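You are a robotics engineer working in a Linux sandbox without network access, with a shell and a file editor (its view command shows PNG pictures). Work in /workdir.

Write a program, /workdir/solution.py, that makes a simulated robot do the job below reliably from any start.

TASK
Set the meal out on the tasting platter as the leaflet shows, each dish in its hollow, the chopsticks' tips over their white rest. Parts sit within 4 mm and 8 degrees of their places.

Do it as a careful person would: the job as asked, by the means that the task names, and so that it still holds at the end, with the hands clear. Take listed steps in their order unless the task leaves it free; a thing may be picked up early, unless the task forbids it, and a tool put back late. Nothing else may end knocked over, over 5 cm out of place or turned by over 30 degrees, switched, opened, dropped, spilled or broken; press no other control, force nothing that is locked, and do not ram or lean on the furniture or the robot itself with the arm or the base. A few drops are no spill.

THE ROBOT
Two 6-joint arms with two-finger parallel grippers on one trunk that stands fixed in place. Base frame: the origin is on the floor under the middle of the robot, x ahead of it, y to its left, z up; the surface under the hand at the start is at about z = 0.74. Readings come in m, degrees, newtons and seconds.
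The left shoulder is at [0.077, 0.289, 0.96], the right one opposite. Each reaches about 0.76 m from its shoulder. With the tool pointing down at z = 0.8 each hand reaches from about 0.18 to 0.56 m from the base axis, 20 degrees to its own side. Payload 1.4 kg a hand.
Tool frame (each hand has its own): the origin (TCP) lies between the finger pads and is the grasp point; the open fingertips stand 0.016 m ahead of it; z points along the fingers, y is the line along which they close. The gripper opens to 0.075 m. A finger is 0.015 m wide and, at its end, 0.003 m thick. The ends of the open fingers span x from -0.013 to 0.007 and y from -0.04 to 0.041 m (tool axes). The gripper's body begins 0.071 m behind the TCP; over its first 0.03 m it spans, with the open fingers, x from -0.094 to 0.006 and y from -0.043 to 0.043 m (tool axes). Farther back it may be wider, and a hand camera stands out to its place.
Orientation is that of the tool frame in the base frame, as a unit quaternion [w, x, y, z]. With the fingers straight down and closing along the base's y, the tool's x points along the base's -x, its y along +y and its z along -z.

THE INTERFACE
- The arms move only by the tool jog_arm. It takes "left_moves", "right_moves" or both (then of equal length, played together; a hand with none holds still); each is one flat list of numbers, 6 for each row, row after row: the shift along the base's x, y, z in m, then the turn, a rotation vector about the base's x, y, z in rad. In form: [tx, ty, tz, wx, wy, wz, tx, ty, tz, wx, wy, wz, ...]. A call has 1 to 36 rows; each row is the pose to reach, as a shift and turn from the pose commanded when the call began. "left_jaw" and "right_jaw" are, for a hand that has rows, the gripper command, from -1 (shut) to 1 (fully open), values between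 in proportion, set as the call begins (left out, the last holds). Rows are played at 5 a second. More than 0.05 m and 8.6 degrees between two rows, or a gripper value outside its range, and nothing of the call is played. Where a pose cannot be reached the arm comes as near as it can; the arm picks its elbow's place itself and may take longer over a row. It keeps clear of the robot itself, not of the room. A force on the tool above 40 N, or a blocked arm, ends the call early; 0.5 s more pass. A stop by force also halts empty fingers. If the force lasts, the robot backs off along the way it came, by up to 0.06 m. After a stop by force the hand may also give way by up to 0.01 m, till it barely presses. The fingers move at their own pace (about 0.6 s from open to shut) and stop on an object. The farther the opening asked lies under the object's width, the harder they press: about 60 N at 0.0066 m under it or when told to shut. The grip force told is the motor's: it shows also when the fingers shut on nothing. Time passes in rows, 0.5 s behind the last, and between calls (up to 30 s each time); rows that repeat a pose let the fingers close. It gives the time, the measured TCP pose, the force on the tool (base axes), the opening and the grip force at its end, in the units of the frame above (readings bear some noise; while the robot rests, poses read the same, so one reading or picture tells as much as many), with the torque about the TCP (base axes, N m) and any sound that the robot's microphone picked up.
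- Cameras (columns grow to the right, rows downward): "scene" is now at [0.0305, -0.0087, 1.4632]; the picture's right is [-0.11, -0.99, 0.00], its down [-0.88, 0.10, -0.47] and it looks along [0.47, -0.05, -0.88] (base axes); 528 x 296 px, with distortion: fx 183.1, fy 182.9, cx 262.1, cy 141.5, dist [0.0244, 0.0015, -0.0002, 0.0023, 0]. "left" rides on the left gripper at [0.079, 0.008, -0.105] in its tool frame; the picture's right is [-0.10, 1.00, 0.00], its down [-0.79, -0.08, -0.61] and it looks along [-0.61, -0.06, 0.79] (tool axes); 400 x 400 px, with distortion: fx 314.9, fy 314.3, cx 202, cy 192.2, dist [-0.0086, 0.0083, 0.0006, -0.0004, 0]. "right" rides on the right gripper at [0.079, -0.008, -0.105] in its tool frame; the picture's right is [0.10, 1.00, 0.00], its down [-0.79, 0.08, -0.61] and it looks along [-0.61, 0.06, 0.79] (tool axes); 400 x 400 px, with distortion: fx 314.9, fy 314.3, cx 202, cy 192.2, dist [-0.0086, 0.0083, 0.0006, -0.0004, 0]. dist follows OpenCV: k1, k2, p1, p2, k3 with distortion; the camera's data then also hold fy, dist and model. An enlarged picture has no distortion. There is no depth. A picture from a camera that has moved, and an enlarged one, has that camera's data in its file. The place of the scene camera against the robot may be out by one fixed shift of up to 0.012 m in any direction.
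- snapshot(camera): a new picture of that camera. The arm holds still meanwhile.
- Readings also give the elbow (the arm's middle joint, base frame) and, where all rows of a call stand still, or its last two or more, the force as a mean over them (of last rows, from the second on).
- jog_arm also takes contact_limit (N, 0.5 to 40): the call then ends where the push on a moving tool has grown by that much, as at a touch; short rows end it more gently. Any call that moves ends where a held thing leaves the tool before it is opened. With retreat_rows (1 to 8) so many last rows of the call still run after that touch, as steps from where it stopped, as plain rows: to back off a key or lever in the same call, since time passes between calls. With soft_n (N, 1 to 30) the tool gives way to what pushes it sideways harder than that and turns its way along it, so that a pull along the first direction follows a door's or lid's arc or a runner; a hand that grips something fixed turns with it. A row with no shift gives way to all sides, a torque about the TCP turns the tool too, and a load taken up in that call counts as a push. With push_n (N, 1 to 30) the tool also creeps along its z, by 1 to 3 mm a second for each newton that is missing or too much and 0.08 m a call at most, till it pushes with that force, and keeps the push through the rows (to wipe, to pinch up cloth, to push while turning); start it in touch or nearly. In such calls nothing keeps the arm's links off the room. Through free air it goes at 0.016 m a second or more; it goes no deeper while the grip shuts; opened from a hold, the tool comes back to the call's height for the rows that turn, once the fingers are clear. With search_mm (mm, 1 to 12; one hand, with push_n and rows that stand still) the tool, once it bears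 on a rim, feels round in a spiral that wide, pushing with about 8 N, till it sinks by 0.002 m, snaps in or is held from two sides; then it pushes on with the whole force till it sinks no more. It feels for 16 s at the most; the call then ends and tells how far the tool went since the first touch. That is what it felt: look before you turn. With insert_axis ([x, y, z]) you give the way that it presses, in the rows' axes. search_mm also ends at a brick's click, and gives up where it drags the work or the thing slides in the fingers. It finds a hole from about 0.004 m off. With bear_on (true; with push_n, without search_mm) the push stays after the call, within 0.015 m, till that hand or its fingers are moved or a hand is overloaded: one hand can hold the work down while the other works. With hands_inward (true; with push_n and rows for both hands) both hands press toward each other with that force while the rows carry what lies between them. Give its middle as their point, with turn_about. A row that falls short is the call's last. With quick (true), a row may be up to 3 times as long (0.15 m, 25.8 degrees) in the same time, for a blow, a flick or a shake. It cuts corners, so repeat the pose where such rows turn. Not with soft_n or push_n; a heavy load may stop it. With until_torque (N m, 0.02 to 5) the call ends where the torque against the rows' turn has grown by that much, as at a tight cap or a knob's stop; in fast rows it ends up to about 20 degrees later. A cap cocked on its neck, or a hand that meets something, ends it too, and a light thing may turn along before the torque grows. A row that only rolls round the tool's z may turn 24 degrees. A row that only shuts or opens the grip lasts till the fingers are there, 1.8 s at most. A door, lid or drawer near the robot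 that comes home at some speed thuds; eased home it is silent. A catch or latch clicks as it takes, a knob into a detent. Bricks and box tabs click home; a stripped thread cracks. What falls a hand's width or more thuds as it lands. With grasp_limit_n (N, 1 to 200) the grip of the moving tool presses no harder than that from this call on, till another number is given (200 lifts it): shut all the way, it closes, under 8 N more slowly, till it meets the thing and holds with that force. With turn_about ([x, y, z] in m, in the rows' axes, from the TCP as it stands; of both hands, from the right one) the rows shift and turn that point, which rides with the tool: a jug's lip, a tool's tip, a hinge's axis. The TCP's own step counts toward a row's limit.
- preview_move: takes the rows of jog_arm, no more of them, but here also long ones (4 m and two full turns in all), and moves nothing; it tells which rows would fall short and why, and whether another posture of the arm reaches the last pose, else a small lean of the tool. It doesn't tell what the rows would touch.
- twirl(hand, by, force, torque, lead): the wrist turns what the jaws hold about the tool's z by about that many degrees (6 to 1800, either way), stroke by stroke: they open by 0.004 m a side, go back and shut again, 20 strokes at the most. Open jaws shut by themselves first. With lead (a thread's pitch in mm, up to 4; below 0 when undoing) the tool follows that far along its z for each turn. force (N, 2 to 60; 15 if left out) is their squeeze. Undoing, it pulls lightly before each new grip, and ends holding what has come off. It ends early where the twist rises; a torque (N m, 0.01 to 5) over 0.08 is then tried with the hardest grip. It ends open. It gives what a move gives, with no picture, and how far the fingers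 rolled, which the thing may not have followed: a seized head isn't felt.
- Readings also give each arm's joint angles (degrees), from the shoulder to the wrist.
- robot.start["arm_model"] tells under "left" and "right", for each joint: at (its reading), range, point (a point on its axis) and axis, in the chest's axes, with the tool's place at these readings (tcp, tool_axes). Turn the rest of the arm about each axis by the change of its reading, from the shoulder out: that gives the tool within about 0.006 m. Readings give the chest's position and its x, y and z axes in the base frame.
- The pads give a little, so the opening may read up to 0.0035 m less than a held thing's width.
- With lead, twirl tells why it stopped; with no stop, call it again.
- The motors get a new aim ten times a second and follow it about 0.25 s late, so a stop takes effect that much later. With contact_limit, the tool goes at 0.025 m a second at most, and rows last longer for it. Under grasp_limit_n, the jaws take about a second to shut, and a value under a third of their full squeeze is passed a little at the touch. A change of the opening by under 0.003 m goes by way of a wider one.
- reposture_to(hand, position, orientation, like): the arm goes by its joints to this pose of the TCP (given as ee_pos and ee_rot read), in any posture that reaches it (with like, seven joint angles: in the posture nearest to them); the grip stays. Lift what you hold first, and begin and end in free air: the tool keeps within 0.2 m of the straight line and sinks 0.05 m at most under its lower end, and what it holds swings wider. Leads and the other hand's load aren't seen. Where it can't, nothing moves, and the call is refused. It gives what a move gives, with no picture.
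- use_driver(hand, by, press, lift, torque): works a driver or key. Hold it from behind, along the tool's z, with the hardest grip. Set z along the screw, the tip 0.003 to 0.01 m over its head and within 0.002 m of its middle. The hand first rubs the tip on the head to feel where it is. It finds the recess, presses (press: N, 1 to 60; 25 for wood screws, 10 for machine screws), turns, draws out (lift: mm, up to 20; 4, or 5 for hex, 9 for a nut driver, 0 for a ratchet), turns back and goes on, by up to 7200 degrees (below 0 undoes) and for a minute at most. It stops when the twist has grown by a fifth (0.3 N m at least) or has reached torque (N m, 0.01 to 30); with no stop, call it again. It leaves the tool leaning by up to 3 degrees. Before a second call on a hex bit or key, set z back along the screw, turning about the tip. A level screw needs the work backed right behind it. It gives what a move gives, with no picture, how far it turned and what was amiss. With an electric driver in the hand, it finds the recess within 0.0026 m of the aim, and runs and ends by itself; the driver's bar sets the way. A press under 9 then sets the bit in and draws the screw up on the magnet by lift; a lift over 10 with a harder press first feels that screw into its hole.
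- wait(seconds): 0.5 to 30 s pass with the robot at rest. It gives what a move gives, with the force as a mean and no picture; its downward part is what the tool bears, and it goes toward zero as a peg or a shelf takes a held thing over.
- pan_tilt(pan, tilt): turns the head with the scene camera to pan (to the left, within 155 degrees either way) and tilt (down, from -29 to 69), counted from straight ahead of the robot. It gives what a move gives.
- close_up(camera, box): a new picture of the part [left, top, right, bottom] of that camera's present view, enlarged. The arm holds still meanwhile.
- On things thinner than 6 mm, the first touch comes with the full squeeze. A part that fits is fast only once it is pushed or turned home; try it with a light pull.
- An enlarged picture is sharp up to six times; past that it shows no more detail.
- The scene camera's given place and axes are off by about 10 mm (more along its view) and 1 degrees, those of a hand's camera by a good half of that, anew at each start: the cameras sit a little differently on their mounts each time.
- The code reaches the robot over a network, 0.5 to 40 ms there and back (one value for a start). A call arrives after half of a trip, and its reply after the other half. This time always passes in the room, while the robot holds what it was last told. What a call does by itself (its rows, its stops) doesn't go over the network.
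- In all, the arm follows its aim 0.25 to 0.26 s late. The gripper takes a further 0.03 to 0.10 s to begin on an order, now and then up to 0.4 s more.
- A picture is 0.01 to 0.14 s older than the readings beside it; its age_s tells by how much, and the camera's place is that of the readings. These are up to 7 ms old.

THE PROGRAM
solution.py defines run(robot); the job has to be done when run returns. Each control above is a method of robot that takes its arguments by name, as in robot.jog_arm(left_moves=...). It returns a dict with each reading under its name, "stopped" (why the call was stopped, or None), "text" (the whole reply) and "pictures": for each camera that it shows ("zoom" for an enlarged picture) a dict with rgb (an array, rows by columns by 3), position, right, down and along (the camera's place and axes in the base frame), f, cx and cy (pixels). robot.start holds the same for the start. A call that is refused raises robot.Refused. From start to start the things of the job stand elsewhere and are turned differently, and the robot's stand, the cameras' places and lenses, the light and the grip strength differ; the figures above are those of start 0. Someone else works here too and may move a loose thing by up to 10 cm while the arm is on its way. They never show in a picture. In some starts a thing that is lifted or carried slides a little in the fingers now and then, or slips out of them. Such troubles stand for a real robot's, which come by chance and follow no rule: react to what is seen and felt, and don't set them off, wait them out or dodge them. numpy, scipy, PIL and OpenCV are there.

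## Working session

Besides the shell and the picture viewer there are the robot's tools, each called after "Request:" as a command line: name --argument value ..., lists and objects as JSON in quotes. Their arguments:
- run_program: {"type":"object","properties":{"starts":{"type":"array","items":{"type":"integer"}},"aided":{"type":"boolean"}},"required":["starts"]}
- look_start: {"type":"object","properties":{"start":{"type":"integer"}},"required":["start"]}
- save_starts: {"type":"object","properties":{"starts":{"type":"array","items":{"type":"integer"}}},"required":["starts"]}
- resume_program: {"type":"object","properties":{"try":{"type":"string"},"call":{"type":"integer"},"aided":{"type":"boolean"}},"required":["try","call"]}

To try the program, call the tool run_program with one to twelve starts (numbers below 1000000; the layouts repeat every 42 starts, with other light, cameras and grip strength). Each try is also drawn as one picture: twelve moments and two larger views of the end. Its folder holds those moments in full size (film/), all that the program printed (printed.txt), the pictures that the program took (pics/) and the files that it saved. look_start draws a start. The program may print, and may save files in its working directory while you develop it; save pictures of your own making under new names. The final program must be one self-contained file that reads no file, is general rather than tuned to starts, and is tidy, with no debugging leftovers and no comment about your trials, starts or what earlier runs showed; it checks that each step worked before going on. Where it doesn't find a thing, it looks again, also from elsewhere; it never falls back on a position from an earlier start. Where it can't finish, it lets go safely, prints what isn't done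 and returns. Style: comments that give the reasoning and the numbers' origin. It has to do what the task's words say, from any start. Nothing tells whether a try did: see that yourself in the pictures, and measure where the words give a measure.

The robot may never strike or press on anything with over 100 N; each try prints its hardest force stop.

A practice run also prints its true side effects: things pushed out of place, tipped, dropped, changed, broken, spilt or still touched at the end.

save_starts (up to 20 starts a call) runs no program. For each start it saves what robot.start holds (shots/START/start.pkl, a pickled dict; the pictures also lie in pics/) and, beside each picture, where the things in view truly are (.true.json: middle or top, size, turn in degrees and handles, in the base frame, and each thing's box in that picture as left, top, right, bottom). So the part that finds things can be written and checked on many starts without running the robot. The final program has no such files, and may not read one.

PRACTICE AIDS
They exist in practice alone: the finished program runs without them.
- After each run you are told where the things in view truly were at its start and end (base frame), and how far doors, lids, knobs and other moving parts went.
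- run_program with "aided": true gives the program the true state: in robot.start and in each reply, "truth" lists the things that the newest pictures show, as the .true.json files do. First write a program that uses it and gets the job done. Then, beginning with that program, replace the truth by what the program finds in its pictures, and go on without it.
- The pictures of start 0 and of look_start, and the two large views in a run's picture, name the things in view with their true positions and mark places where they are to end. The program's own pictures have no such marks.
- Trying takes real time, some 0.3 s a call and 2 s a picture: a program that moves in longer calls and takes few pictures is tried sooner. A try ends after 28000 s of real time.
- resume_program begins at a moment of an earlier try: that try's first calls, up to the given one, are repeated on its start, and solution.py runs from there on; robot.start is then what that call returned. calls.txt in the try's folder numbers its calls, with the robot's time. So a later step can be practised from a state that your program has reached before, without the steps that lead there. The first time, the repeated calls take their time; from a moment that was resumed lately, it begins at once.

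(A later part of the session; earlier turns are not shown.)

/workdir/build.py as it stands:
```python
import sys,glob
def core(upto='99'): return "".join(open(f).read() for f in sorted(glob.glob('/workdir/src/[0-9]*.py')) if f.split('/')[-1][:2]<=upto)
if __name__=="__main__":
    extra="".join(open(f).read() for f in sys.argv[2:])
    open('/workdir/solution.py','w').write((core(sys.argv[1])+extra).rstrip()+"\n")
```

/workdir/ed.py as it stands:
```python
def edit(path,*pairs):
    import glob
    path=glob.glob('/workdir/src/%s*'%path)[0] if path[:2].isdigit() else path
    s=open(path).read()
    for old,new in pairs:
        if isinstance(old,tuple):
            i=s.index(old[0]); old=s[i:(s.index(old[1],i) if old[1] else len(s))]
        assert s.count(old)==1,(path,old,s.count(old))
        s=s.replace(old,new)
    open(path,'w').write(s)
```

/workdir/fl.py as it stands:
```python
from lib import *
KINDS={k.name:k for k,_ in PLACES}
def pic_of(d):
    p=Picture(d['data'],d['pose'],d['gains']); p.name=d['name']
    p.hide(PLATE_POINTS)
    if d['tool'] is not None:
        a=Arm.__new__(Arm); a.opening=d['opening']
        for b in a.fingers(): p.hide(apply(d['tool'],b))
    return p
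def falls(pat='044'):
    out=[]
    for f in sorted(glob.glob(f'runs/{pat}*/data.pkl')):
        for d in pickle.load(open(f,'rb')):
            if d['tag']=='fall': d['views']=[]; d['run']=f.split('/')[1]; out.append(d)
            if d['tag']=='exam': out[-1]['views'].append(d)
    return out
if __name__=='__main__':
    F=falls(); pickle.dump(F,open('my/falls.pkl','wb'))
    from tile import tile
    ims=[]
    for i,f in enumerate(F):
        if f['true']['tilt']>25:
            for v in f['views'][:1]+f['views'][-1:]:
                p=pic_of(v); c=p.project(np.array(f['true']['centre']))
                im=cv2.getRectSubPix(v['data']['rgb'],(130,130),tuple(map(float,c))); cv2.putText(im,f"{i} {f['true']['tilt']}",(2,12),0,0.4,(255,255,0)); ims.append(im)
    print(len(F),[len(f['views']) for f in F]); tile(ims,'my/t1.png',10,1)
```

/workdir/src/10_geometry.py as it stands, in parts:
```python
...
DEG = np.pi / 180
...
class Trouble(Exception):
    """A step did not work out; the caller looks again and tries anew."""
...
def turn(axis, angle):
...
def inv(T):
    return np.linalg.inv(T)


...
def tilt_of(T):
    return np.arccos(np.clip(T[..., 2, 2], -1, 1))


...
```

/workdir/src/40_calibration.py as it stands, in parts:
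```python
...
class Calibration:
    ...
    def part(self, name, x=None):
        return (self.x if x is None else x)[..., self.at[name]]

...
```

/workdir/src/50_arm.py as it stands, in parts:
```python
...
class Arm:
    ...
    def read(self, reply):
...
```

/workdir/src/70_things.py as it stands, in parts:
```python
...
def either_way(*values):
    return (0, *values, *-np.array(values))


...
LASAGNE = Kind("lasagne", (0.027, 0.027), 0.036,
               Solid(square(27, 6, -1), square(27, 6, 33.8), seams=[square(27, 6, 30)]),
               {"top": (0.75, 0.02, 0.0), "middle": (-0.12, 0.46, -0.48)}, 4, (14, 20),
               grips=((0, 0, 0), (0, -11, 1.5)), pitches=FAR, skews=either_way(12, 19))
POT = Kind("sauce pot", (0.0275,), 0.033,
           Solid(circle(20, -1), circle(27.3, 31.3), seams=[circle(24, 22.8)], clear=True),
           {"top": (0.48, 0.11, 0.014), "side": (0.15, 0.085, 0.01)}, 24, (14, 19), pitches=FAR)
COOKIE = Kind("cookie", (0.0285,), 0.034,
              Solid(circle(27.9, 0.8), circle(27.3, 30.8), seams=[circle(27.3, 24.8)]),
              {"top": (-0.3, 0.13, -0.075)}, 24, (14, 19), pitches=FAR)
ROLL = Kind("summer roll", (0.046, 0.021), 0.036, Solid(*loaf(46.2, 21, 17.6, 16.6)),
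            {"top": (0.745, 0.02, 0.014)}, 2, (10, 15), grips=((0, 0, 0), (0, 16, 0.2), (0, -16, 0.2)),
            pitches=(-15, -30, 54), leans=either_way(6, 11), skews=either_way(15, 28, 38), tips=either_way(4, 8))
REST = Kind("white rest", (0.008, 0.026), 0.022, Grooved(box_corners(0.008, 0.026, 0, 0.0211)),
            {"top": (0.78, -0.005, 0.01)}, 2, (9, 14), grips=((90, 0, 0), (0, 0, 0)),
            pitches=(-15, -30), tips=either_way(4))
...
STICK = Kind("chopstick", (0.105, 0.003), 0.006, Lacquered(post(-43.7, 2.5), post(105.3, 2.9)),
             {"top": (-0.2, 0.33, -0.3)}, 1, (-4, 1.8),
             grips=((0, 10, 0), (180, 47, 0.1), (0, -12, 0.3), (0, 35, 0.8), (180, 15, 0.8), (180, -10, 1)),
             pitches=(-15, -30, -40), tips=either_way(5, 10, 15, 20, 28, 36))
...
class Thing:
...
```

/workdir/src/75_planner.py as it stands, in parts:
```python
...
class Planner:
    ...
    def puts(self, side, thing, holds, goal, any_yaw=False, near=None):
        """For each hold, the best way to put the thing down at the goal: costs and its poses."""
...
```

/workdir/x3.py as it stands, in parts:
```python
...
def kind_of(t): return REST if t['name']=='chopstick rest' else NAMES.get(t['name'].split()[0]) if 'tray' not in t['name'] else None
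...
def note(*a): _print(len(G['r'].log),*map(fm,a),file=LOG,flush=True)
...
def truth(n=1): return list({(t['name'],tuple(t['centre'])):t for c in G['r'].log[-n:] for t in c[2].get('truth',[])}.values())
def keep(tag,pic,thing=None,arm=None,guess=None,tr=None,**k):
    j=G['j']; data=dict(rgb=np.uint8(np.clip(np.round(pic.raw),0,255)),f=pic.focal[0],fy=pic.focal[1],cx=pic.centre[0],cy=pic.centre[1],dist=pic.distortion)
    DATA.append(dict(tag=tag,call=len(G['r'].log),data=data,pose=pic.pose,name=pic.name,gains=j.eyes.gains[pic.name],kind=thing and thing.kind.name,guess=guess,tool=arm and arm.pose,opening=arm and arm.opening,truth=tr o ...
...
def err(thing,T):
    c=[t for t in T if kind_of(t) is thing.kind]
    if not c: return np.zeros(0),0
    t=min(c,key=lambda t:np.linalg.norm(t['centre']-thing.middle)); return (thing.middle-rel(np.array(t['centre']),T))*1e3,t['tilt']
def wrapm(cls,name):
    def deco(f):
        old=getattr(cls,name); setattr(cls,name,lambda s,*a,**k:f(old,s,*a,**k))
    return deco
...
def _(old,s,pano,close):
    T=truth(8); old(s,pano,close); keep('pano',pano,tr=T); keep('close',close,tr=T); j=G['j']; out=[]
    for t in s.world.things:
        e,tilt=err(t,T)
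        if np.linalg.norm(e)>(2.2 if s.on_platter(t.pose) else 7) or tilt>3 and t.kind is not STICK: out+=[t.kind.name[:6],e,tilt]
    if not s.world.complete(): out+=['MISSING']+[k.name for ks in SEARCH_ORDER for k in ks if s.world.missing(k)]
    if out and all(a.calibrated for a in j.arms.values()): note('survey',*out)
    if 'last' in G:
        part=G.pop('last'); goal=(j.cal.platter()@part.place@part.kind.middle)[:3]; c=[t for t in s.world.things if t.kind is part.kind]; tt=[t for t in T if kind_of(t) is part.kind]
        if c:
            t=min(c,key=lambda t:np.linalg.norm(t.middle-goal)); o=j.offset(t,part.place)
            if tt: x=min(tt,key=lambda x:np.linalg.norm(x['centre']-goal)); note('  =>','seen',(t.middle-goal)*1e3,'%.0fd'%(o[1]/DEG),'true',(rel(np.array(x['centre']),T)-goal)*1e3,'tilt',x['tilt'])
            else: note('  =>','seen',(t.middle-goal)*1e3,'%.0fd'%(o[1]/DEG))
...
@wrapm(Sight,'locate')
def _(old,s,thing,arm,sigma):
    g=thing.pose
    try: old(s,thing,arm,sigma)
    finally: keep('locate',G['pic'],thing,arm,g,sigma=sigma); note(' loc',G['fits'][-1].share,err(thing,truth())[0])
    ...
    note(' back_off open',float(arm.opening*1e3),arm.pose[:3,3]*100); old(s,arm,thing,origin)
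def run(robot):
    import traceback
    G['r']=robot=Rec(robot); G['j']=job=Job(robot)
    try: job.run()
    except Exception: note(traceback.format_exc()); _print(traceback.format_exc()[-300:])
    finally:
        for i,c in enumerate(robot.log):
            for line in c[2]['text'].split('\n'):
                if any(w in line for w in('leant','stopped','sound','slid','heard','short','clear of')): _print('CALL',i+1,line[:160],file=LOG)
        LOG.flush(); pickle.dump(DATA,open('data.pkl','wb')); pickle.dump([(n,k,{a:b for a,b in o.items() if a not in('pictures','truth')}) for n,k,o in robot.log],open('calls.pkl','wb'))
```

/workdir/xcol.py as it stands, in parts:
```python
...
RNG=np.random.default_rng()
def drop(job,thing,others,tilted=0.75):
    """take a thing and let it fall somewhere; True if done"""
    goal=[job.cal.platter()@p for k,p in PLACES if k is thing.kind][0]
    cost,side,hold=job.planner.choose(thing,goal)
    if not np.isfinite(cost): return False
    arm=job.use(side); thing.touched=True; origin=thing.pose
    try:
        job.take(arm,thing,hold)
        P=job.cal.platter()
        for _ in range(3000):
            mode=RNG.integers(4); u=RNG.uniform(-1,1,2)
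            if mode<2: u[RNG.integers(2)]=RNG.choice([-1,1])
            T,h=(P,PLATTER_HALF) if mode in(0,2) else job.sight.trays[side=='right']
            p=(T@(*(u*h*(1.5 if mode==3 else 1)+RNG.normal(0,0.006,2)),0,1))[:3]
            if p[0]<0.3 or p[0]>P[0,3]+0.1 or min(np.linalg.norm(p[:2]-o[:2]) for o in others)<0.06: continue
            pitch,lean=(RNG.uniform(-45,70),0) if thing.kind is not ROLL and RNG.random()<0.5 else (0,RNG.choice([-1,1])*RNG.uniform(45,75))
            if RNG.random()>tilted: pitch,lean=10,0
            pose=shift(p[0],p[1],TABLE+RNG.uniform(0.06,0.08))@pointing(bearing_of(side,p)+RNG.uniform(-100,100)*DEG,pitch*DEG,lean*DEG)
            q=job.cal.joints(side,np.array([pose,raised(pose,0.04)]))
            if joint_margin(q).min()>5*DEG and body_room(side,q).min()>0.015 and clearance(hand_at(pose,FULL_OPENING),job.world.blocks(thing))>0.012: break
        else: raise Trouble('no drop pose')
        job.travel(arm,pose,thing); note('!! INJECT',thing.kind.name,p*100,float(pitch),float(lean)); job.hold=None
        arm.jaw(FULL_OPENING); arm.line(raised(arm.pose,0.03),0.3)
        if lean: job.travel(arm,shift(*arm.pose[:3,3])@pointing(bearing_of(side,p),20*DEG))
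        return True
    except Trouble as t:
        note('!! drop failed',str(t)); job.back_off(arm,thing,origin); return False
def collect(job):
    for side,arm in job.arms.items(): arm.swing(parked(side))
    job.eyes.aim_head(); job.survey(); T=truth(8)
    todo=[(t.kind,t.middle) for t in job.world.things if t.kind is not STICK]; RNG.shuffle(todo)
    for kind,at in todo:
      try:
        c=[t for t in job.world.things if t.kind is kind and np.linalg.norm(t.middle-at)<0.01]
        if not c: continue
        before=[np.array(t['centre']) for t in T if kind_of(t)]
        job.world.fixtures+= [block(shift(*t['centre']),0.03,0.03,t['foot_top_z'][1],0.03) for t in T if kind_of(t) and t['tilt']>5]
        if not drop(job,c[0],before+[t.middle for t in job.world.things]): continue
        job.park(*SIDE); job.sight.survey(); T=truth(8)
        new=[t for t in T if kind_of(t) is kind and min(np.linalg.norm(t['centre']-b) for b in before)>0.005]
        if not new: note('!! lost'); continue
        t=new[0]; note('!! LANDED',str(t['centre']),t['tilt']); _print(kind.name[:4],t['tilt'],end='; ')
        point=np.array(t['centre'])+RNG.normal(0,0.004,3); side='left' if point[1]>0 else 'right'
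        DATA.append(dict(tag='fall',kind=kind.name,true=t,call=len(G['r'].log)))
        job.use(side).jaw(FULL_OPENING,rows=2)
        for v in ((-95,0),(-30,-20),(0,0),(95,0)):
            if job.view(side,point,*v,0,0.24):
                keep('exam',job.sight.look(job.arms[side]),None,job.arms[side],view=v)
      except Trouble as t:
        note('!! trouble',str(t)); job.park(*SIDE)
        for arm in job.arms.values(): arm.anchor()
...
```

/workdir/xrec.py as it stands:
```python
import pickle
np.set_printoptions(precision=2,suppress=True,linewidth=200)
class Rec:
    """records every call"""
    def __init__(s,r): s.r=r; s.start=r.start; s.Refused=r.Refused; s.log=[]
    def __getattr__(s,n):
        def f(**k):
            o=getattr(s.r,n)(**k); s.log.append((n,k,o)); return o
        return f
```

```bash
cd /workdir && cat > /tmp/e3.py <<'EOF'
from ed import edit
edit('78',(('''        grips = ([(yaw''','''        super().__init__'''),'''        grips = [(yaw, offset, 0.1 * bool(offset)) for yaw in (0, 180) for offset in either_way(5) if half_y < 0.034]
        grips += [(yaw, 0, 2) for yaw in (90, 270) if half_x < 0.034 or not grips]
'''))
EOF
PYTHONPATH=. python3 /tmp/e3.py; OMP_NUM_THREADS=1 OPENBLAS_NUM_THREADS=1 python3 t23.py 2>&1 | tail -45
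```

```text
1 summer true 10 got 13 sh 0.95 cost 4.2 right pick [0 0] put [0 0] left 12 way 0.13 0s
2 sauce  true 75 got 75 sh 0.79 cost 8.8 right pick [0 0] put [-34   0] left 41 way 0.10 2s
8 nori s true 90 got 88 sh 0.94 cost 9.7 left pick [ 0 44] put [  0 -18] left 25 way 0.15 4s
13 sesame true 157 got 160 sh 0.84 cost 4.7 left pick [ 0 35] put [  0 -26] left 98 way 0.26 2s
14 sesame true 90 got 94 sh 0.85 cost 6.6 left pick [  0 -33] put [ 0 35] left 25 way 0.21 1s
16 cucumb true 20 got 21 sh 0.90 cost 1.6 left pick [  0 -25] put [ 0 -4] left 0 way 0.08 1s
18 nori s true 168 got 165 sh 0.85 cost 6.9 left pick [  0 -33] put [ 0 34] left 98 way 0.17 4s
19 cookie true 36 got 36 sh 0.95 cost 1.4 right pick [ 0 10] put [  0 -11] left 15 way 0.09 4s
20 summer true 58 got 52 sh 0.96 cost 9.9 right pick [0 0] put [23  0] left 30 way 0.11 3s
22 cucumb true 180 got 179 sh 0.95 cost 11.8 left pick [ 0 20] put [  0 -46] left 113 way 0.08 3s
23 sesame true 31 got 30 sh 0.93 cost 2.6 left pick [ 0 10] put [ 0 -6] left 14 way 0.07 0s
24 nori s true 23 got 23 sh 0.92 cost 2.8 left pick [ 0 28] put [0 5] left 0 way 0.14 1s
26 white  true 90 got 87 sh 0.93 cost 10.2 left pick [ 0 20] put [  0 -46] left 22 way 0.07 2s
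28 sesame true 27 got 26 sh 0.86 cost 2.5 left pick [ 0 10] put [ 0 -1] left 14 way 0.06 1s
29 lasagn true 17 got 18 sh 0.95 cost 4.0 right pick [0 0] put [-3 -2] left 14 way 0.19 1s
31 sesame true 16 got 16 sh 0.81 cost 2.8 left pick [  0 -25] put [ 0 -9] left 0 way 0.16 0s
32 nori s true 180 got 179 sh 0.83 cost 24.0 right pick [  0 -15] put [-66 -15] left 113 way 0.10 5s
35 cucumb true 29 got 29 sh 0.91 cost 3.7 left pick [0 0] put [  0 -15] left 14 way 0.17 0s
37 cucumb true 28 got 28 sh 0.90 cost 2.9 left pick [ 0 10] put [ 0 23] left 14 way 0.07 2s
38 sesame true 91 got 93 sh 0.91 cost 15.9 right pick [  0 -15] put [ 53 -15] left 40 way 0.21 3s
39 summer true 15 got 13 sh 1.00 cost 2.4 right pick [0 0] put [-2 13] left 0 way 0.17 0s
40 cookie true 10 got 11 sh 0.94 cost 1.8 right pick [  0 -15] put [ 0 -4] left 0 way 0.09 2s
43 sesame true 90 got 94 sh 0.90 cost 6.9 left pick [  0 -25] put [ 0 35] left 34 way 0.17 3s
45 cucumb true 12 got 13 sh 0.87 cost 4.7 left pick [  0 -15] put [  0 -15] left 13 way 0.08 1s
49 summer true 20 got 15 sh 0.96 cost 2.9 right pick [ 0 10] put [ 9 -2] left 0 way 0.12 4s
51 nori s true 14 got 12 sh 0.93 cost 4.0 left pick [  0 -15] put [ 0 -3] left 0 way 0.07 1s
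52 cookie true 90 got 92 sh 0.81 cost 5.5 right pick [ 0 28] put [  0 -29] left 36 way 0.22 1s
54 nori s true 9 got 9 sh 0.94 cost 4.2 right pick [0 0] put [0 0] left 9 way 0.27 2s
55 nori s true 19 got 21 sh 0.87 cost 2.3 left pick [ 0 20] put [ 0 -1] left 0 way 0.20 1s
56 white  true 83 got 82 sh 0.96 cost 6.4 right pick [  0 -15] put [ 2 45] left 22 way 0.14 1s
60 cucumb true 90 got 94 sh 0.90 cost 8.2 left pick [  0 -15] put [ 0 39] left 40 way 0.12 4s
62 cucumb true 21 got 24 sh 0.95 cost 3.8 left pick [ 0 28] put [ 0 28] left 24 way 0.17 1s
```

```bash
cd /workdir && python3 - <<'EOF'
from ed import edit
edit('x3.py',('c=[t for t in T if kind_of(t) is thing.kind]\n','c=[t for t in T if kind_of(t) and kind_of(t).name==thing.kind.name]\n'),
('def run(robot):','''_faw=fit_any_way
def fit_any_way(kind,pics,point):
    s,pose=_faw(kind,pics,point); e,tilt=err(Thing(kind,pose),truth(6)); note('--- EXAM',kind.name,point[:2]*100,len(pics),float(s),e,'tilt %.0f true'%(tilt_of(pose)/DEG),tilt); G['exam']=(s,pose)
    c=[t for t in truth(6) if kind_of(t) is kind]
    if c: DATA.append(dict(tag='fall',kind=kind.name,true=min(c,key=lambda t:np.linalg.norm(t['centre']-point)),point=point,call=len(G['r'].log),views=G['views'][-len(pics):]))
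    return s,pose
@wrapm(Job,'examine')
def _(old,s,thing):
    G['views']=[]; G['ex']=True
    if thing.guessed: note('--- GUESSED',thing.kind.name,*err(thing,truth(8)))
    try: old(s,thing)
    finally: G['ex']=False
@wrapm(Sight,'look')
def _(old,s,arm):
    p=old(s,arm)
    if G.get('ex'): keep('view',p,None,arm); G['views'].append(DATA.pop())
    return p
@wrapm(Planner,'righting')
def _(old,s,thing):
    r=cost,side,hold,spot=old(s,thing)
    e=lambda T:Rotation.from_matrix((T@turn('y',np.pi))[:3,:3]).as_euler('ZXY')[1:]*(1,-1)/DEG
    if side:
        pose=s.puts(side,thing,hold[None],spot)[1][0]; note('--- RIGHT',float(cost),side,e(thing.pose@hold),e(pose@hold),'left %.0f'%(tilt_of(pose@thing.kind.shape.pose)/DEG))
    return r
def run(robot):'''),
("""or tilt>3 and t.kind is not STICK: out""",""": out"""))
s=open('xcol.py').read(); s=s[:s.index('def collect')]
s=s.replace("RNG.uniform(-45,70)","RNG.uniform(-70,95)").replace("RNG.uniform(45,75)","RNG.uniform(65,85)").replace("<0.06: continue","<NEAR: continue")
s=s.replace("if RNG.random()>tilted: pitch,lean=10,0","if not tilted: pitch,lean=(np.pi-tilt_of(job.hold))/DEG*np.sign(-job.hold[2,0]),0")
s=s.replace("            q=job.cal.joints","            if tilted and tilt_of(pose@inv(job.hold))<65*DEG: continue\n            q=job.cal.joints")
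s+='''NEAR=0.05
CHANCE={ROLL:1,REST:1,LASAGNE:0.5,POT:0.5,COOKIE:0.4,STICK:0}
@wrapm(Job,'move')
def _(old,s,thing,part):
    if part.tries==0 and thing.kind not in s.shaken and RNG.random()<CHANCE.get(thing.kind,0.4):
        part.tries+=1; part.suspect=True; s.shaken.insert(0,thing.kind)
        drop(s,thing,[t.middle for t in s.world.things if t is not thing],True); raise Trouble('injected')
    old(s,thing,part)
'''
open('xinj2.py','w').write(s)
EOF
cat > show2.sh <<'EOF'
for d in runs/$1*; do echo "== $d"; grep -E "EXAM|RIGHT|GUESS|!!|CALL|Error|MISSING|round" $d/log.txt | grep -v "injected" | sed -E 's/ sushi//g; s/\b0\././g; s/--- //; s/!! //; s/Looking again: //; s/\.0\b//g; s/(INJECT [a-z ]+).*/\1/' | awk '/INJECT|Not done|meal/{printf "\n"} {printf "%s | ", $0}' | sed -E 's/([0-9]+ round \| )+/round.. /g' | cut -c1-${2:-700}; echo; done
EOF
python3 build.py 90 xrec.py x3.py xinj2.py && python3 -c "import solution"
```

```text
(no output)
```

Request:
run_program --starts '[1,4,8,11]' --aided true

```text
start 1: the program ran to its end; ended at 102 s after 66 calls; force stops 0; side effects: none; picture: runs/045_start1/film.png
truly, at the start (base frame, m): tasting platter middle [0.471, 0.057, 0.76], turned -85.0 degrees; nori sushi piece middle [0.516, 0.338, 0.756], turned -40.0 degrees; cucumber sushi piece middle [0.464, 0.412, 0.756], turned 31.0 degrees; sesame sushi piece middle [0.614, 0.364, 0.752], turned 50.0 degrees; sesame sushi piece middle [0.276, 0.283, 0.752], turned -40.0 degrees; nori sushi piece middle [0.316, 0.478, 0.752], turned 35.0 degrees; cucumber sushi piece middle [0.25, 0.377, 0.752], turned -102.0 degrees; lasagne square middle [0.449, -0.216, 0.762], turned 104.0 degrees; peanut sauce pot middle [0.359, -0.331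, 0.76], turned -66.0 degrees; mint summer roll middle [0.636, -0.23, 0.758], turned -160.0 degrees; small cookie sandwich middle [0.571, -0.426, 0.757], turned -3.0 degrees; chopstick rest middle [0.24, -0.062, 0.751], turned -170.0 degrees; red chopstick middle [0.277, 0.062, 0.761], turned -90.0 degrees; red chopstick middle [0.301, 0.062, 0.761], turned -90.0 degrees; chopstick holder middle [0.289, 0.047, 0.751], turned -90.0 degrees; sushi tray middle [0.45, 0.36, 0.745], turned -90.0 degrees
truly, at the end (base frame, m): tasting platter middle [0.471, 0.057, 0.76], turned -85.0 degrees; nori sushi piece middle [0.516, 0.338, 0.756], turned -40.0 degrees; cucumber sushi piece middle [0.464, 0.412, 0.756], turned 31.0 degrees; sesame sushi piece middle [0.614, 0.364, 0.752], turned 50.0 degrees; sesame sushi piece middle [0.276, 0.283, 0.752], turned -40.0 degrees; nori sushi piece middle [0.316, 0.478, 0.752], turned 35.0 degrees; cucumber sushi piece middle [0.25, 0.377, 0.752], turned -102.0 degrees; lasagne square middle [0.449, -0.216, 0.762], turned 104.0 degrees; peanut sauce pot middle [0.359, -0.331, 0.76], turned -66.0 degrees; mint summer roll middle [0.636, -0.23, 0.758], turned -160.0 degrees; small cookie sandwich middle [0.571, -0.426, 0.757], turned -3.0 degrees; chopstick rest middle [0.24, -0.062, 0.751], turned -170.0 degrees; red chopstick middle [0.277, 0.062, 0.761], turned -90.0 degrees; red chopstick middle [0.301, 0.062, 0.761], turned -90.0 degrees; takeaway tray middle [0.447, -0.265, 0.745], turned -91.0 degrees; chopstick holder middle [0.289, 0.047, 0.751], turned -90.0 degrees
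^^^^^^^^^^^^^^^^^^^^^^^^^^^^^^^^^^^^^^^^^^^
  File "solution.py", line 2199, in <lambda>
    old=getattr(cls,name); setattr(cls,name,lambda s,*a,**k:f(old,s,*a,**k))
                                                            ~^^^^^^^^^^^^^^
TypeError: _() got an unexpected keyword argument 'again'

start 4: the program ran to its end; ended at 92 s after 66 calls; force stops 0; side effects: none; picture: runs/045_start4/film.png
truly, at the start (base frame, m): tasting platter middle [0.518, -0.097, 0.76], turned -90.0 degrees; nori sushi piece middle [0.709, 0.258, 0.752], turned -175.0 degrees; cucumber sushi piece middle [0.436, 0.152, 0.756], turned -53.0 degrees; sesame sushi piece middle [0.615, 0.357, 0.752], turned -137.0 degrees; sesame sushi piece middle [0.529, 0.234, 0.756], turned -130.0 degrees; nori sushi piece middle [0.719, 0.099, 0.752], turned 47.0 degrees; cucumber sushi piece middle [0.309, 0.16, 0.752], turned -111.0 degrees; lasagne square middle [0.365, -0.369, 0.758], turned 128.0 degrees; peanut sauce pot middle [0.408, -0.554, 0.756], turned 177.0 degrees; mint summer roll middle [0.521, -0.357, 0.762], turned 81.0 degrees; small cookie sandwich middle [0.61, -0.592, 0.757], turned -149.0 degrees; chopstick rest middle [0.334, -0.513, 0.751], turned 4.0 degrees; red chopstick middle [0.304, -0.155, 0.761], turned -76.0 degrees; red chopstick middle [0.328, -0.149, 0.761], turned -76.0 degrees; chopstick holder middle [0.32, -0.166, 0.751], turned -76.0 degrees; sushi tray middle [0.5, 0.21, 0.745], turned -90.0 degrees
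truly, at the end (base frame, m): tasting platter middle [0.518, -0.097, 0.76], turned -90.0 degrees; nori sushi piece middle [0.709, 0.258, 0.752], turned -175.0 degrees; cucumber sushi piece middle [0.436, 0.152, 0.756], turned -53.0 degrees; sesame sushi piece middle [0.615, 0.357, 0.752], turned -137.0 degrees; sesame sushi piece middle [0.529, 0.234, 0.756], turned -130.0 degrees; nori sushi piece middle [0.719, 0.099, 0.752], turned 47.0 degrees; cucumber sushi piece middle [0.309, 0.16, 0.752], turned -111.0 degrees; lasagne square middle [0.365, -0.369, 0.758], turned 128.0 degrees; peanut sauce pot middle [0.408, -0.554, 0.756], turned 177.0 degrees; mint summer roll middle [0.521, -0.357, 0.762], turned 81.0 degrees; small cookie sandwich middle [0.61, -0.592, 0.757], turned -149.0 degrees; chopstick rest middle [0.334, -0.513, 0.751], turned 4.0 degrees; red chopstick middle [0.304, -0.155, 0.761], turned -76.0 degrees; red chopstick middle [0.328, -0.149, 0.761], turned -76.0 degrees; takeaway tray middle [0.521, -0.407, 0.745], turned -87.0 degrees; chopstick holder middle [0.32, -0.166, 0.751], turned -76.0 degrees
^^^^^^^^^^^^^^^^^^^^^^^^^^^^^^^^^^^^^^^^^^^
  File "solution.py", line 2199, in <lambda>
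    old=getattr(cls,name); setattr(cls,name,lambda s,*a,**k:f(old,s,*a,**k))
                                                            ~^^^^^^^^^^^^^^
TypeError: _() got an unexpected keyword argument 'again'

start 8: the program ran to its end; ended at 85 s after 65 calls; force stops 0; side effects: none; picture: runs/045_start8/film.png
truly, at the start (base frame, m): tasting platter middle [0.425, -0.011, 0.76], turned -85.0 degrees; nori sushi piece middle [0.436, 0.44, 0.752], turned -92.0 degrees; cucumber sushi piece middle [0.359, 0.435, 0.752], turned -107.0 degrees; sesame sushi piece middle [0.435, 0.259, 0.756], turned -173.0 degrees; sesame sushi piece middle [0.226, 0.297, 0.752], turned -175.0 degrees; nori sushi piece middle [0.565, 0.284, 0.752], turned 27.0 degrees; cucumber sushi piece middle [0.244, 0.408, 0.752], turned 109.0 degrees; lasagne square middle [0.376, -0.346, 0.762], turned 167.0 degrees; peanut sauce pot middle [0.322, -0.466, 0.756], turned -108.0 degrees; mint summer roll middle [0.476, -0.285, 0.762], turned -9.0 degrees; small cookie sandwich middle [0.503, -0.368, 0.761], turned 79.0 degrees; chopstick rest middle [0.226, -0.372, 0.751], turned -150.0 degrees; red chopstick middle [0.199, 0.12, 0.761], turned -79.0 degrees; red chopstick middle [0.222, 0.124, 0.761], turned -79.0 degrees; chopstick holder middle [0.214, 0.107, 0.751], turned -79.0 degrees; sushi tray middle [0.399, 0.308, 0.745], turned -90.0 degrees
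truly, at the end (base frame, m): tasting platter middle [0.425, -0.011, 0.76], turned -85.0 degrees; nori sushi piece middle [0.436, 0.44, 0.752], turned -92.0 degrees; cucumber sushi piece middle [0.359, 0.435, 0.752], turned -107.0 degrees; sesame sushi piece middle [0.435, 0.259, 0.756], turned -173.0 degrees; sesame sushi piece middle [0.226, 0.297, 0.752], turned -175.0 degrees; nori sushi piece middle [0.565, 0.284, 0.752], turned 27.0 degrees; cucumber sushi piece middle [0.244, 0.408, 0.752], turned 109.0 degrees; lasagne square middle [0.376, -0.346, 0.762], turned 167.0 degrees; peanut sauce pot middle [0.322, -0.466, 0.756], turned -108.0 degrees; mint summer roll middle [0.476, -0.285, 0.762], turned -9.0 degrees; small cookie sandwich middle [0.503, -0.368, 0.761], turned 79.0 degrees; chopstick rest middle [0.226, -0.372, 0.751], turned -150.0 degrees; red chopstick middle [0.199, 0.12, 0.761], turned -79.0 degrees; red chopstick middle [0.222, 0.124, 0.761], turned -79.0 degrees; takeaway tray middle [0.435, -0.323, 0.745], turned -90.0 degrees; sushi tray middle [0.399, 0.308, 0.745], turned -90.0 degrees
^^^^^^^^^^^^^^^^^^^^^^^^^^^^^^^^^^^^^^^^^^^
  File "solution.py", line 2199, in <lambda>
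    old=getattr(cls,name); setattr(cls,name,lambda s,*a,**k:f(old,s,*a,**k))
                                                            ~^^^^^^^^^^^^^^
TypeError: _() got an unexpected keyword argument 'again'

start 11: the program ran to its end; ended at 94 s after 66 calls; force stops 0; side effects: none; picture: runs/045_start11/film.png
truly, at the start (base frame, m): tasting platter middle [0.476, 0.066, 0.76], turned -90.0 degrees; nori sushi piece middle [0.677, 0.316, 0.752], turned -156.0 degrees; cucumber sushi piece middle [0.444, 0.517, 0.752], turned -121.0 degrees; sesame sushi piece middle [0.541, 0.503, 0.752], turned 83.0 degrees; sesame sushi piece middle [0.308, 0.243, 0.752], turned -122.0 degrees; cucumber sushi piece middle [0.528, 0.382, 0.756], turned -28.0 degrees; lasagne square middle [0.44, -0.414, 0.758], turned -175.0 degrees; mint summer roll middle [0.478, -0.212, 0.762], turned 33.0 degrees; small cookie sandwich middle [0.366, -0.282, 0.761], turned -153.0 degrees; chopstick rest middle [0.255, -0.21, 0.751], turned -35.0 degrees; red chopstick middle [0.276, 0.026, 0.761], turned -90.0 degrees; red chopstick middle [0.3, 0.026, 0.761], turned -90.0 degrees; chopstick holder middle [0.288, 0.011, 0.751], turned -90.0 degrees; sushi tray middle [0.45, 0.36, 0.745], turned -90.0 degrees; takeaway tray middle [0.446, -0.271, 0.745], turned -90.0 degrees
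truly, at the end (base frame, m): tasting platter middle [0.476, 0.066, 0.76], turned -90.0 degrees; nori sushi piece middle [0.677, 0.316, 0.752], turned -156.0 degrees; cucumber sushi piece middle [0.444, 0.517, 0.752], turned -121.0 degrees; sesame sushi piece middle [0.541, 0.503, 0.752], turned 83.0 degrees; sesame sushi piece middle [0.308, 0.243, 0.752], turned -122.0 degrees; nori sushi piece middle [0.67, 0.418, 0.752], turned -94.0 degrees; cucumber sushi piece middle [0.528, 0.382, 0.756], turned -28.0 degrees; lasagne square middle [0.44, -0.414, 0.758], turned -175.0 degrees; peanut sauce pot middle [0.584, -0.366, 0.756], turned -142.0 degrees; mint summer roll middle [0.478, -0.212, 0.762], turned 33.0 degrees; small cookie sandwich middle [0.366, -0.282, 0.761], turned -153.0 degrees; chopstick rest middle [0.255, -0.21, 0.751], turned -35.0 degrees; red chopstick middle [0.276, 0.026, 0.761], turned -90.0 degrees; red chopstick middle [0.3, 0.026, 0.761], turned -90.0 degrees; takeaway tray middle [0.446, -0.271, 0.745], turned -90.0 degrees; dip dish middle [0.845, -0.49, 0.755], turned -78.0 degrees
^^^^^^^^^^^^^^^^^^^^^^^^^^^^^^^^^^^^^^^^^^^
  File "solution.py", line 2199, in <lambda>
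    old=getattr(cls,name); setattr(cls,name,lambda s,*a,**k:f(old,s,*a,**k))
                                                            ~^^^^^^^^^^^^^^
TypeError: _() got an unexpected keyword argument 'again'
```

```bash
cd /workdir && sh show2.sh 045
```

```text
== runs/045_start1
TypeError: _() got an unexpected keyword argument 'again' | 

== runs/045_start11
TypeError: _() got an unexpected keyword argument 'again' | 

== runs/045_start4
TypeError: _() got an unexpected keyword argument 'again' | 

== runs/045_start8
TypeError: _() got an unexpected keyword argument 'again' | 
```

```bash
cd /workdir && sed -i 's/def _(old,s,thing,arm,sigma):/def _(old,s,thing,arm,sigma,**k):/; s/try: old(s,thing,arm,sigma)/try: old(s,thing,arm,sigma,**k)/' x3.py && python3 build.py 90 xrec.py x3.py xinj2.py && python3 -c "import solution"
```

```text
(no output)
```

Request:
run_program --starts '[1,4,8,11]' --aided true

```text
start 1: the program ran to its end; ended at 1322 s after 855 calls; force stops 0; side effects: none; picture: runs/046_start1/film.png
truly, at the start (base frame, m): tasting platter middle [0.471, 0.057, 0.76], turned -85.0 degrees; nori sushi piece middle [0.516, 0.338, 0.756], turned -40.0 degrees; cucumber sushi piece middle [0.464, 0.412, 0.756], turned 31.0 degrees; sesame sushi piece middle [0.614, 0.364, 0.752], turned 50.0 degrees; sesame sushi piece middle [0.276, 0.283, 0.752], turned -40.0 degrees; nori sushi piece middle [0.316, 0.478, 0.752], turned 35.0 degrees; cucumber sushi piece middle [0.25, 0.377, 0.752], turned -102.0 degrees; lasagne square middle [0.449, -0.216, 0.762], turned 104.0 degrees; peanut sauce pot middle [0.359, -0.331, 0.76], turned -66.0 degrees; mint summer roll middle [0.636, -0.23, 0.758], turned -160.0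 degrees; small cookie sandwich middle [0.571, -0.426, 0.757], turned -3.0 degrees; chopstick rest middle [0.24, -0.062, 0.751], turned -170.0 degrees; red chopstick middle [0.277, 0.062, 0.761], turned -90.0 degrees; red chopstick middle [0.301, 0.062, 0.761], turned -90.0 degrees; chopstick holder middle [0.289, 0.047, 0.751], turned -90.0 degrees; sushi tray middle [0.45, 0.36, 0.745], turned -90.0 degrees
truly, at the end (base frame, m): tasting platter middle [0.471, 0.057, 0.76], turned -85.0 degrees; nori sushi piece middle [0.457, -0.025, 0.771], turned -57.0 degrees; cucumber sushi piece middle [0.461, -0.081, 0.771], turned 3.0 degrees; sesame sushi piece middle [0.452, 0.027, 0.771], turned 10.0 degrees; sesame sushi piece middle [0.447, 0.082, 0.771], turned 178.0 degrees; nori sushi piece middle [0.438, 0.189, 0.771], turned -37.0 degrees; cucumber sushi piece middle [0.443, 0.135, 0.771], turned 143.0 degrees; lasagne square middle [0.526, 0.186, 0.777], turned -176.0 degrees; peanut sauce pot middle [0.535, 0.111, 0.774], turned -61.0 degrees; mint summer roll middle [0.541, 0.026, 0.777], turned 95.0 degrees; small cookie sandwich middle [0.547, -0.071, 0.776], turned 32.0 degrees; chopstick rest middle [0.382, 0.09, 0.77], turned -86.0 degrees; red chopstick middle [0.374, 0.05, 0.78], turned -86.0 degrees; red chopstick middle [0.397, 0.052, 0.78], turned -86.0 degrees; sushi tray middle [0.451, 0.361, 0.745], turned -90.0 degrees
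The meal is set out.

start 4: the program ran to its end; ended at 1229 s after 776 calls; force stops 0; side effects: none; picture: runs/046_start4/film.png
truly, at the start (base frame, m): tasting platter middle [0.518, -0.097, 0.76], turned -90.0 degrees; nori sushi piece middle [0.709, 0.258, 0.752], turned -175.0 degrees; cucumber sushi piece middle [0.436, 0.152, 0.756], turned -53.0 degrees; sesame sushi piece middle [0.615, 0.357, 0.752], turned -137.0 degrees; sesame sushi piece middle [0.529, 0.234, 0.756], turned -130.0 degrees; nori sushi piece middle [0.719, 0.099, 0.752], turned 47.0 degrees; cucumber sushi piece middle [0.309, 0.16, 0.752], turned -111.0 degrees; lasagne square middle [0.365, -0.369, 0.758], turned 128.0 degrees; peanut sauce pot middle [0.408, -0.554, 0.756], turned 177.0 degrees; mint summer roll middle [0.521, -0.357, 0.762], turned 81.0 degrees; small cookie sandwich middle [0.61, -0.592, 0.757], turned -149.0 degrees; chopstick rest middle [0.334, -0.513, 0.751], turned 4.0 degrees; red chopstick middle [0.304, -0.155, 0.761], turned -76.0 degrees; red chopstick middle [0.328, -0.149, 0.761], turned -76.0 degrees; chopstick holder middle [0.32, -0.166, 0.751], turned -76.0 degrees; sushi tray middle [0.5, 0.21, 0.745], turned -90.0 degrees
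truly, at the end (base frame, m): tasting platter middle [0.518, -0.097, 0.76], turned -90.0 degrees; nori sushi piece middle [0.497, 0.037, 0.771], turned 154.0 degrees; cucumber sushi piece middle [0.496, -0.232, 0.771], turned -83.0 degrees; sesame sushi piece middle [0.497, -0.07, 0.771], turned 177.0 degrees; sesame sushi piece middle [0.496, -0.124, 0.771], turned -176.0 degrees; nori sushi piece middle [0.496, -0.178, 0.771], turned 31.0 degrees; cucumber sushi piece middle [0.496, -0.014, 0.771], turned -126.0 degrees; lasagne square middle [0.586, 0.029, 0.777], turned 88.0 degrees; peanut sauce pot middle [0.584, -0.051, 0.774], turned -112.0 degrees; mint summer roll middle [0.57, -0.557, 0.758], turned -135.0 degrees; small cookie sandwich middle [0.584, -0.23, 0.776], turned -103.0 degrees; chopstick rest middle [0.432, -0.057, 0.77], turned 89.0 degrees; red chopstick middle [0.42, -0.095, 0.78], turned -91.0 degrees; red chopstick middle [0.443, -0.098, 0.78], turned -90.0 degrees
Not done: summer roll

start 8: the program ran to its end; ended at 1871 s after 1122 calls; force stops 0; side effects: none; picture: runs/046_start8/film.png
truly, at the start (base frame, m): tasting platter middle [0.425, -0.011, 0.76], turned -85.0 degrees; nori sushi piece middle [0.436, 0.44, 0.752], turned -92.0 degrees; cucumber sushi piece middle [0.359, 0.435, 0.752], turned -107.0 degrees; sesame sushi piece middle [0.435, 0.259, 0.756], turned -173.0 degrees; sesame sushi piece middle [0.226, 0.297, 0.752], turned -175.0 degrees; nori sushi piece middle [0.565, 0.284, 0.752], turned 27.0 degrees; cucumber sushi piece middle [0.244, 0.408, 0.752], turned 109.0 degrees; lasagne square middle [0.376, -0.346, 0.762], turned 167.0 degrees; peanut sauce pot middle [0.322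, -0.466, 0.756], turned -108.0 degrees; mint summer roll middle [0.476, -0.285, 0.762], turned -9.0 degrees; small cookie sandwich middle [0.503, -0.368, 0.761], turned 79.0 degrees; chopstick rest middle [0.226, -0.372, 0.751], turned -150.0 degrees; red chopstick middle [0.199, 0.12, 0.761], turned -79.0 degrees; red chopstick middle [0.222, 0.124, 0.761], turned -79.0 degrees; chopstick holder middle [0.214, 0.107, 0.751], turned -79.0 degrees; sushi tray middle [0.399, 0.308, 0.745], turned -90.0 degrees
truly, at the end (base frame, m): tasting platter middle [0.425, -0.011, 0.76], turned -85.0 degrees; nori sushi piece middle [0.389, 0.122, 0.771], turned -148.0 degrees; cucumber sushi piece middle [0.396, 0.068, 0.771], turned -161.0 degrees; sesame sushi piece middle [0.405, -0.039, 0.771], turned 26.0 degrees; sesame sushi piece middle [0.4, 0.015, 0.771], turned -169.0 degrees; nori sushi piece middle [0.411, -0.094, 0.771], turned -12.0 degrees; cucumber sushi piece middle [0.416, -0.148, 0.771], turned -35.0 degrees; lasagne square middle [0.478, 0.121, 0.777], turned 5.0 degrees; peanut sauce pot middle [0.562, -0.211, 0.765], turned 2.0 degrees; mint summer roll middle [0.494, -0.04, 0.777], turned 95.0 degrees; small cookie sandwich middle [0.501, -0.137, 0.776], turned 69.0 degrees; chopstick rest middle [0.336, 0.021, 0.77], turned -85.0 degrees; red chopstick middle [0.353, -0.02, 0.78], turned -85.0 degrees; red chopstick middle [0.327, -0.022, 0.78], turned -85.0 degrees; sushi tray middle [0.399, 0.308, 0.745], turned -90.0 degrees; chopstick holder middle [0.212, 0.107, 0.751], turned -79.0 degrees
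Not done: sauce pot

start 11: the program ran to its end; ended at 2036 s after 1145 calls; force stops 0; side effects: none; picture: runs/046_start11/film.png
truly, at the start (base frame, m): tasting platter middle [0.476, 0.066, 0.76], turned -90.0 degrees; nori sushi piece middle [0.677, 0.316, 0.752], turned -156.0 degrees; cucumber sushi piece middle [0.444, 0.517, 0.752], turned -121.0 degrees; sesame sushi piece middle [0.541, 0.503, 0.752], turned 83.0 degrees; sesame sushi piece middle [0.308, 0.243, 0.752], turned -122.0 degrees; cucumber sushi piece middle [0.528, 0.382, 0.756], turned -28.0 degrees; lasagne square middle [0.44, -0.414, 0.758], turned -175.0 degrees; mint summer roll middle [0.478, -0.212, 0.762], turned 33.0 degrees; small cookie sandwich middle [0.366, -0.282, 0.761], turned -153.0 degrees; chopstick rest middle [0.255, -0.21, 0.751], turned -35.0 degrees; red chopstick middle [0.276, 0.026, 0.761], turned -90.0 degrees; red chopstick middle [0.3, 0.026, 0.761], turned -90.0 degrees; chopstick holder middle [0.288, 0.011, 0.751], turned -90.0 degrees; sushi tray middle [0.45, 0.36, 0.745], turned -90.0 degrees; takeaway tray middle [0.446, -0.271, 0.745], turned -90.0 degrees
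truly, at the end (base frame, m): tasting platter middle [0.476, 0.066, 0.76], turned -90.0 degrees; nori sushi piece middle [0.456, 0.2, 0.771], turned -171.0 degrees; cucumber sushi piece middle [0.455, 0.146, 0.771], turned 163.0 degrees; sesame sushi piece middle [0.454, 0.038, 0.771], turned 37.0 degrees; sesame sushi piece middle [0.452, 0.093, 0.771], turned -72.0 degrees; nori sushi piece middle [0.455, -0.017, 0.771], turned -155.0 degrees; cucumber sushi piece middle [0.454, -0.07, 0.771], turned -87.0 degrees; lasagne square middle [0.541, 0.191, 0.777], turned -1.0 degrees; peanut sauce pot middle [0.543, 0.115, 0.774], turned -62.0 degrees; mint summer roll middle [0.542, 0.03, 0.777], turned -90.0 degrees; small cookie sandwich middle [0.542, -0.068, 0.776], turned -131.0 degrees; chopstick rest middle [0.308, 0.209, 0.748], turned -1.0 degrees; red chopstick middle [0.274, 0.029, 0.761], turned -90.0 degrees; red chopstick middle [0.299, 0.027, 0.761], turned -90.0 degrees; sushi tray middle [0.45, 0.36, 0.745], turned -90.0 degrees
Not done: white rest, chopstick, chopstick
```

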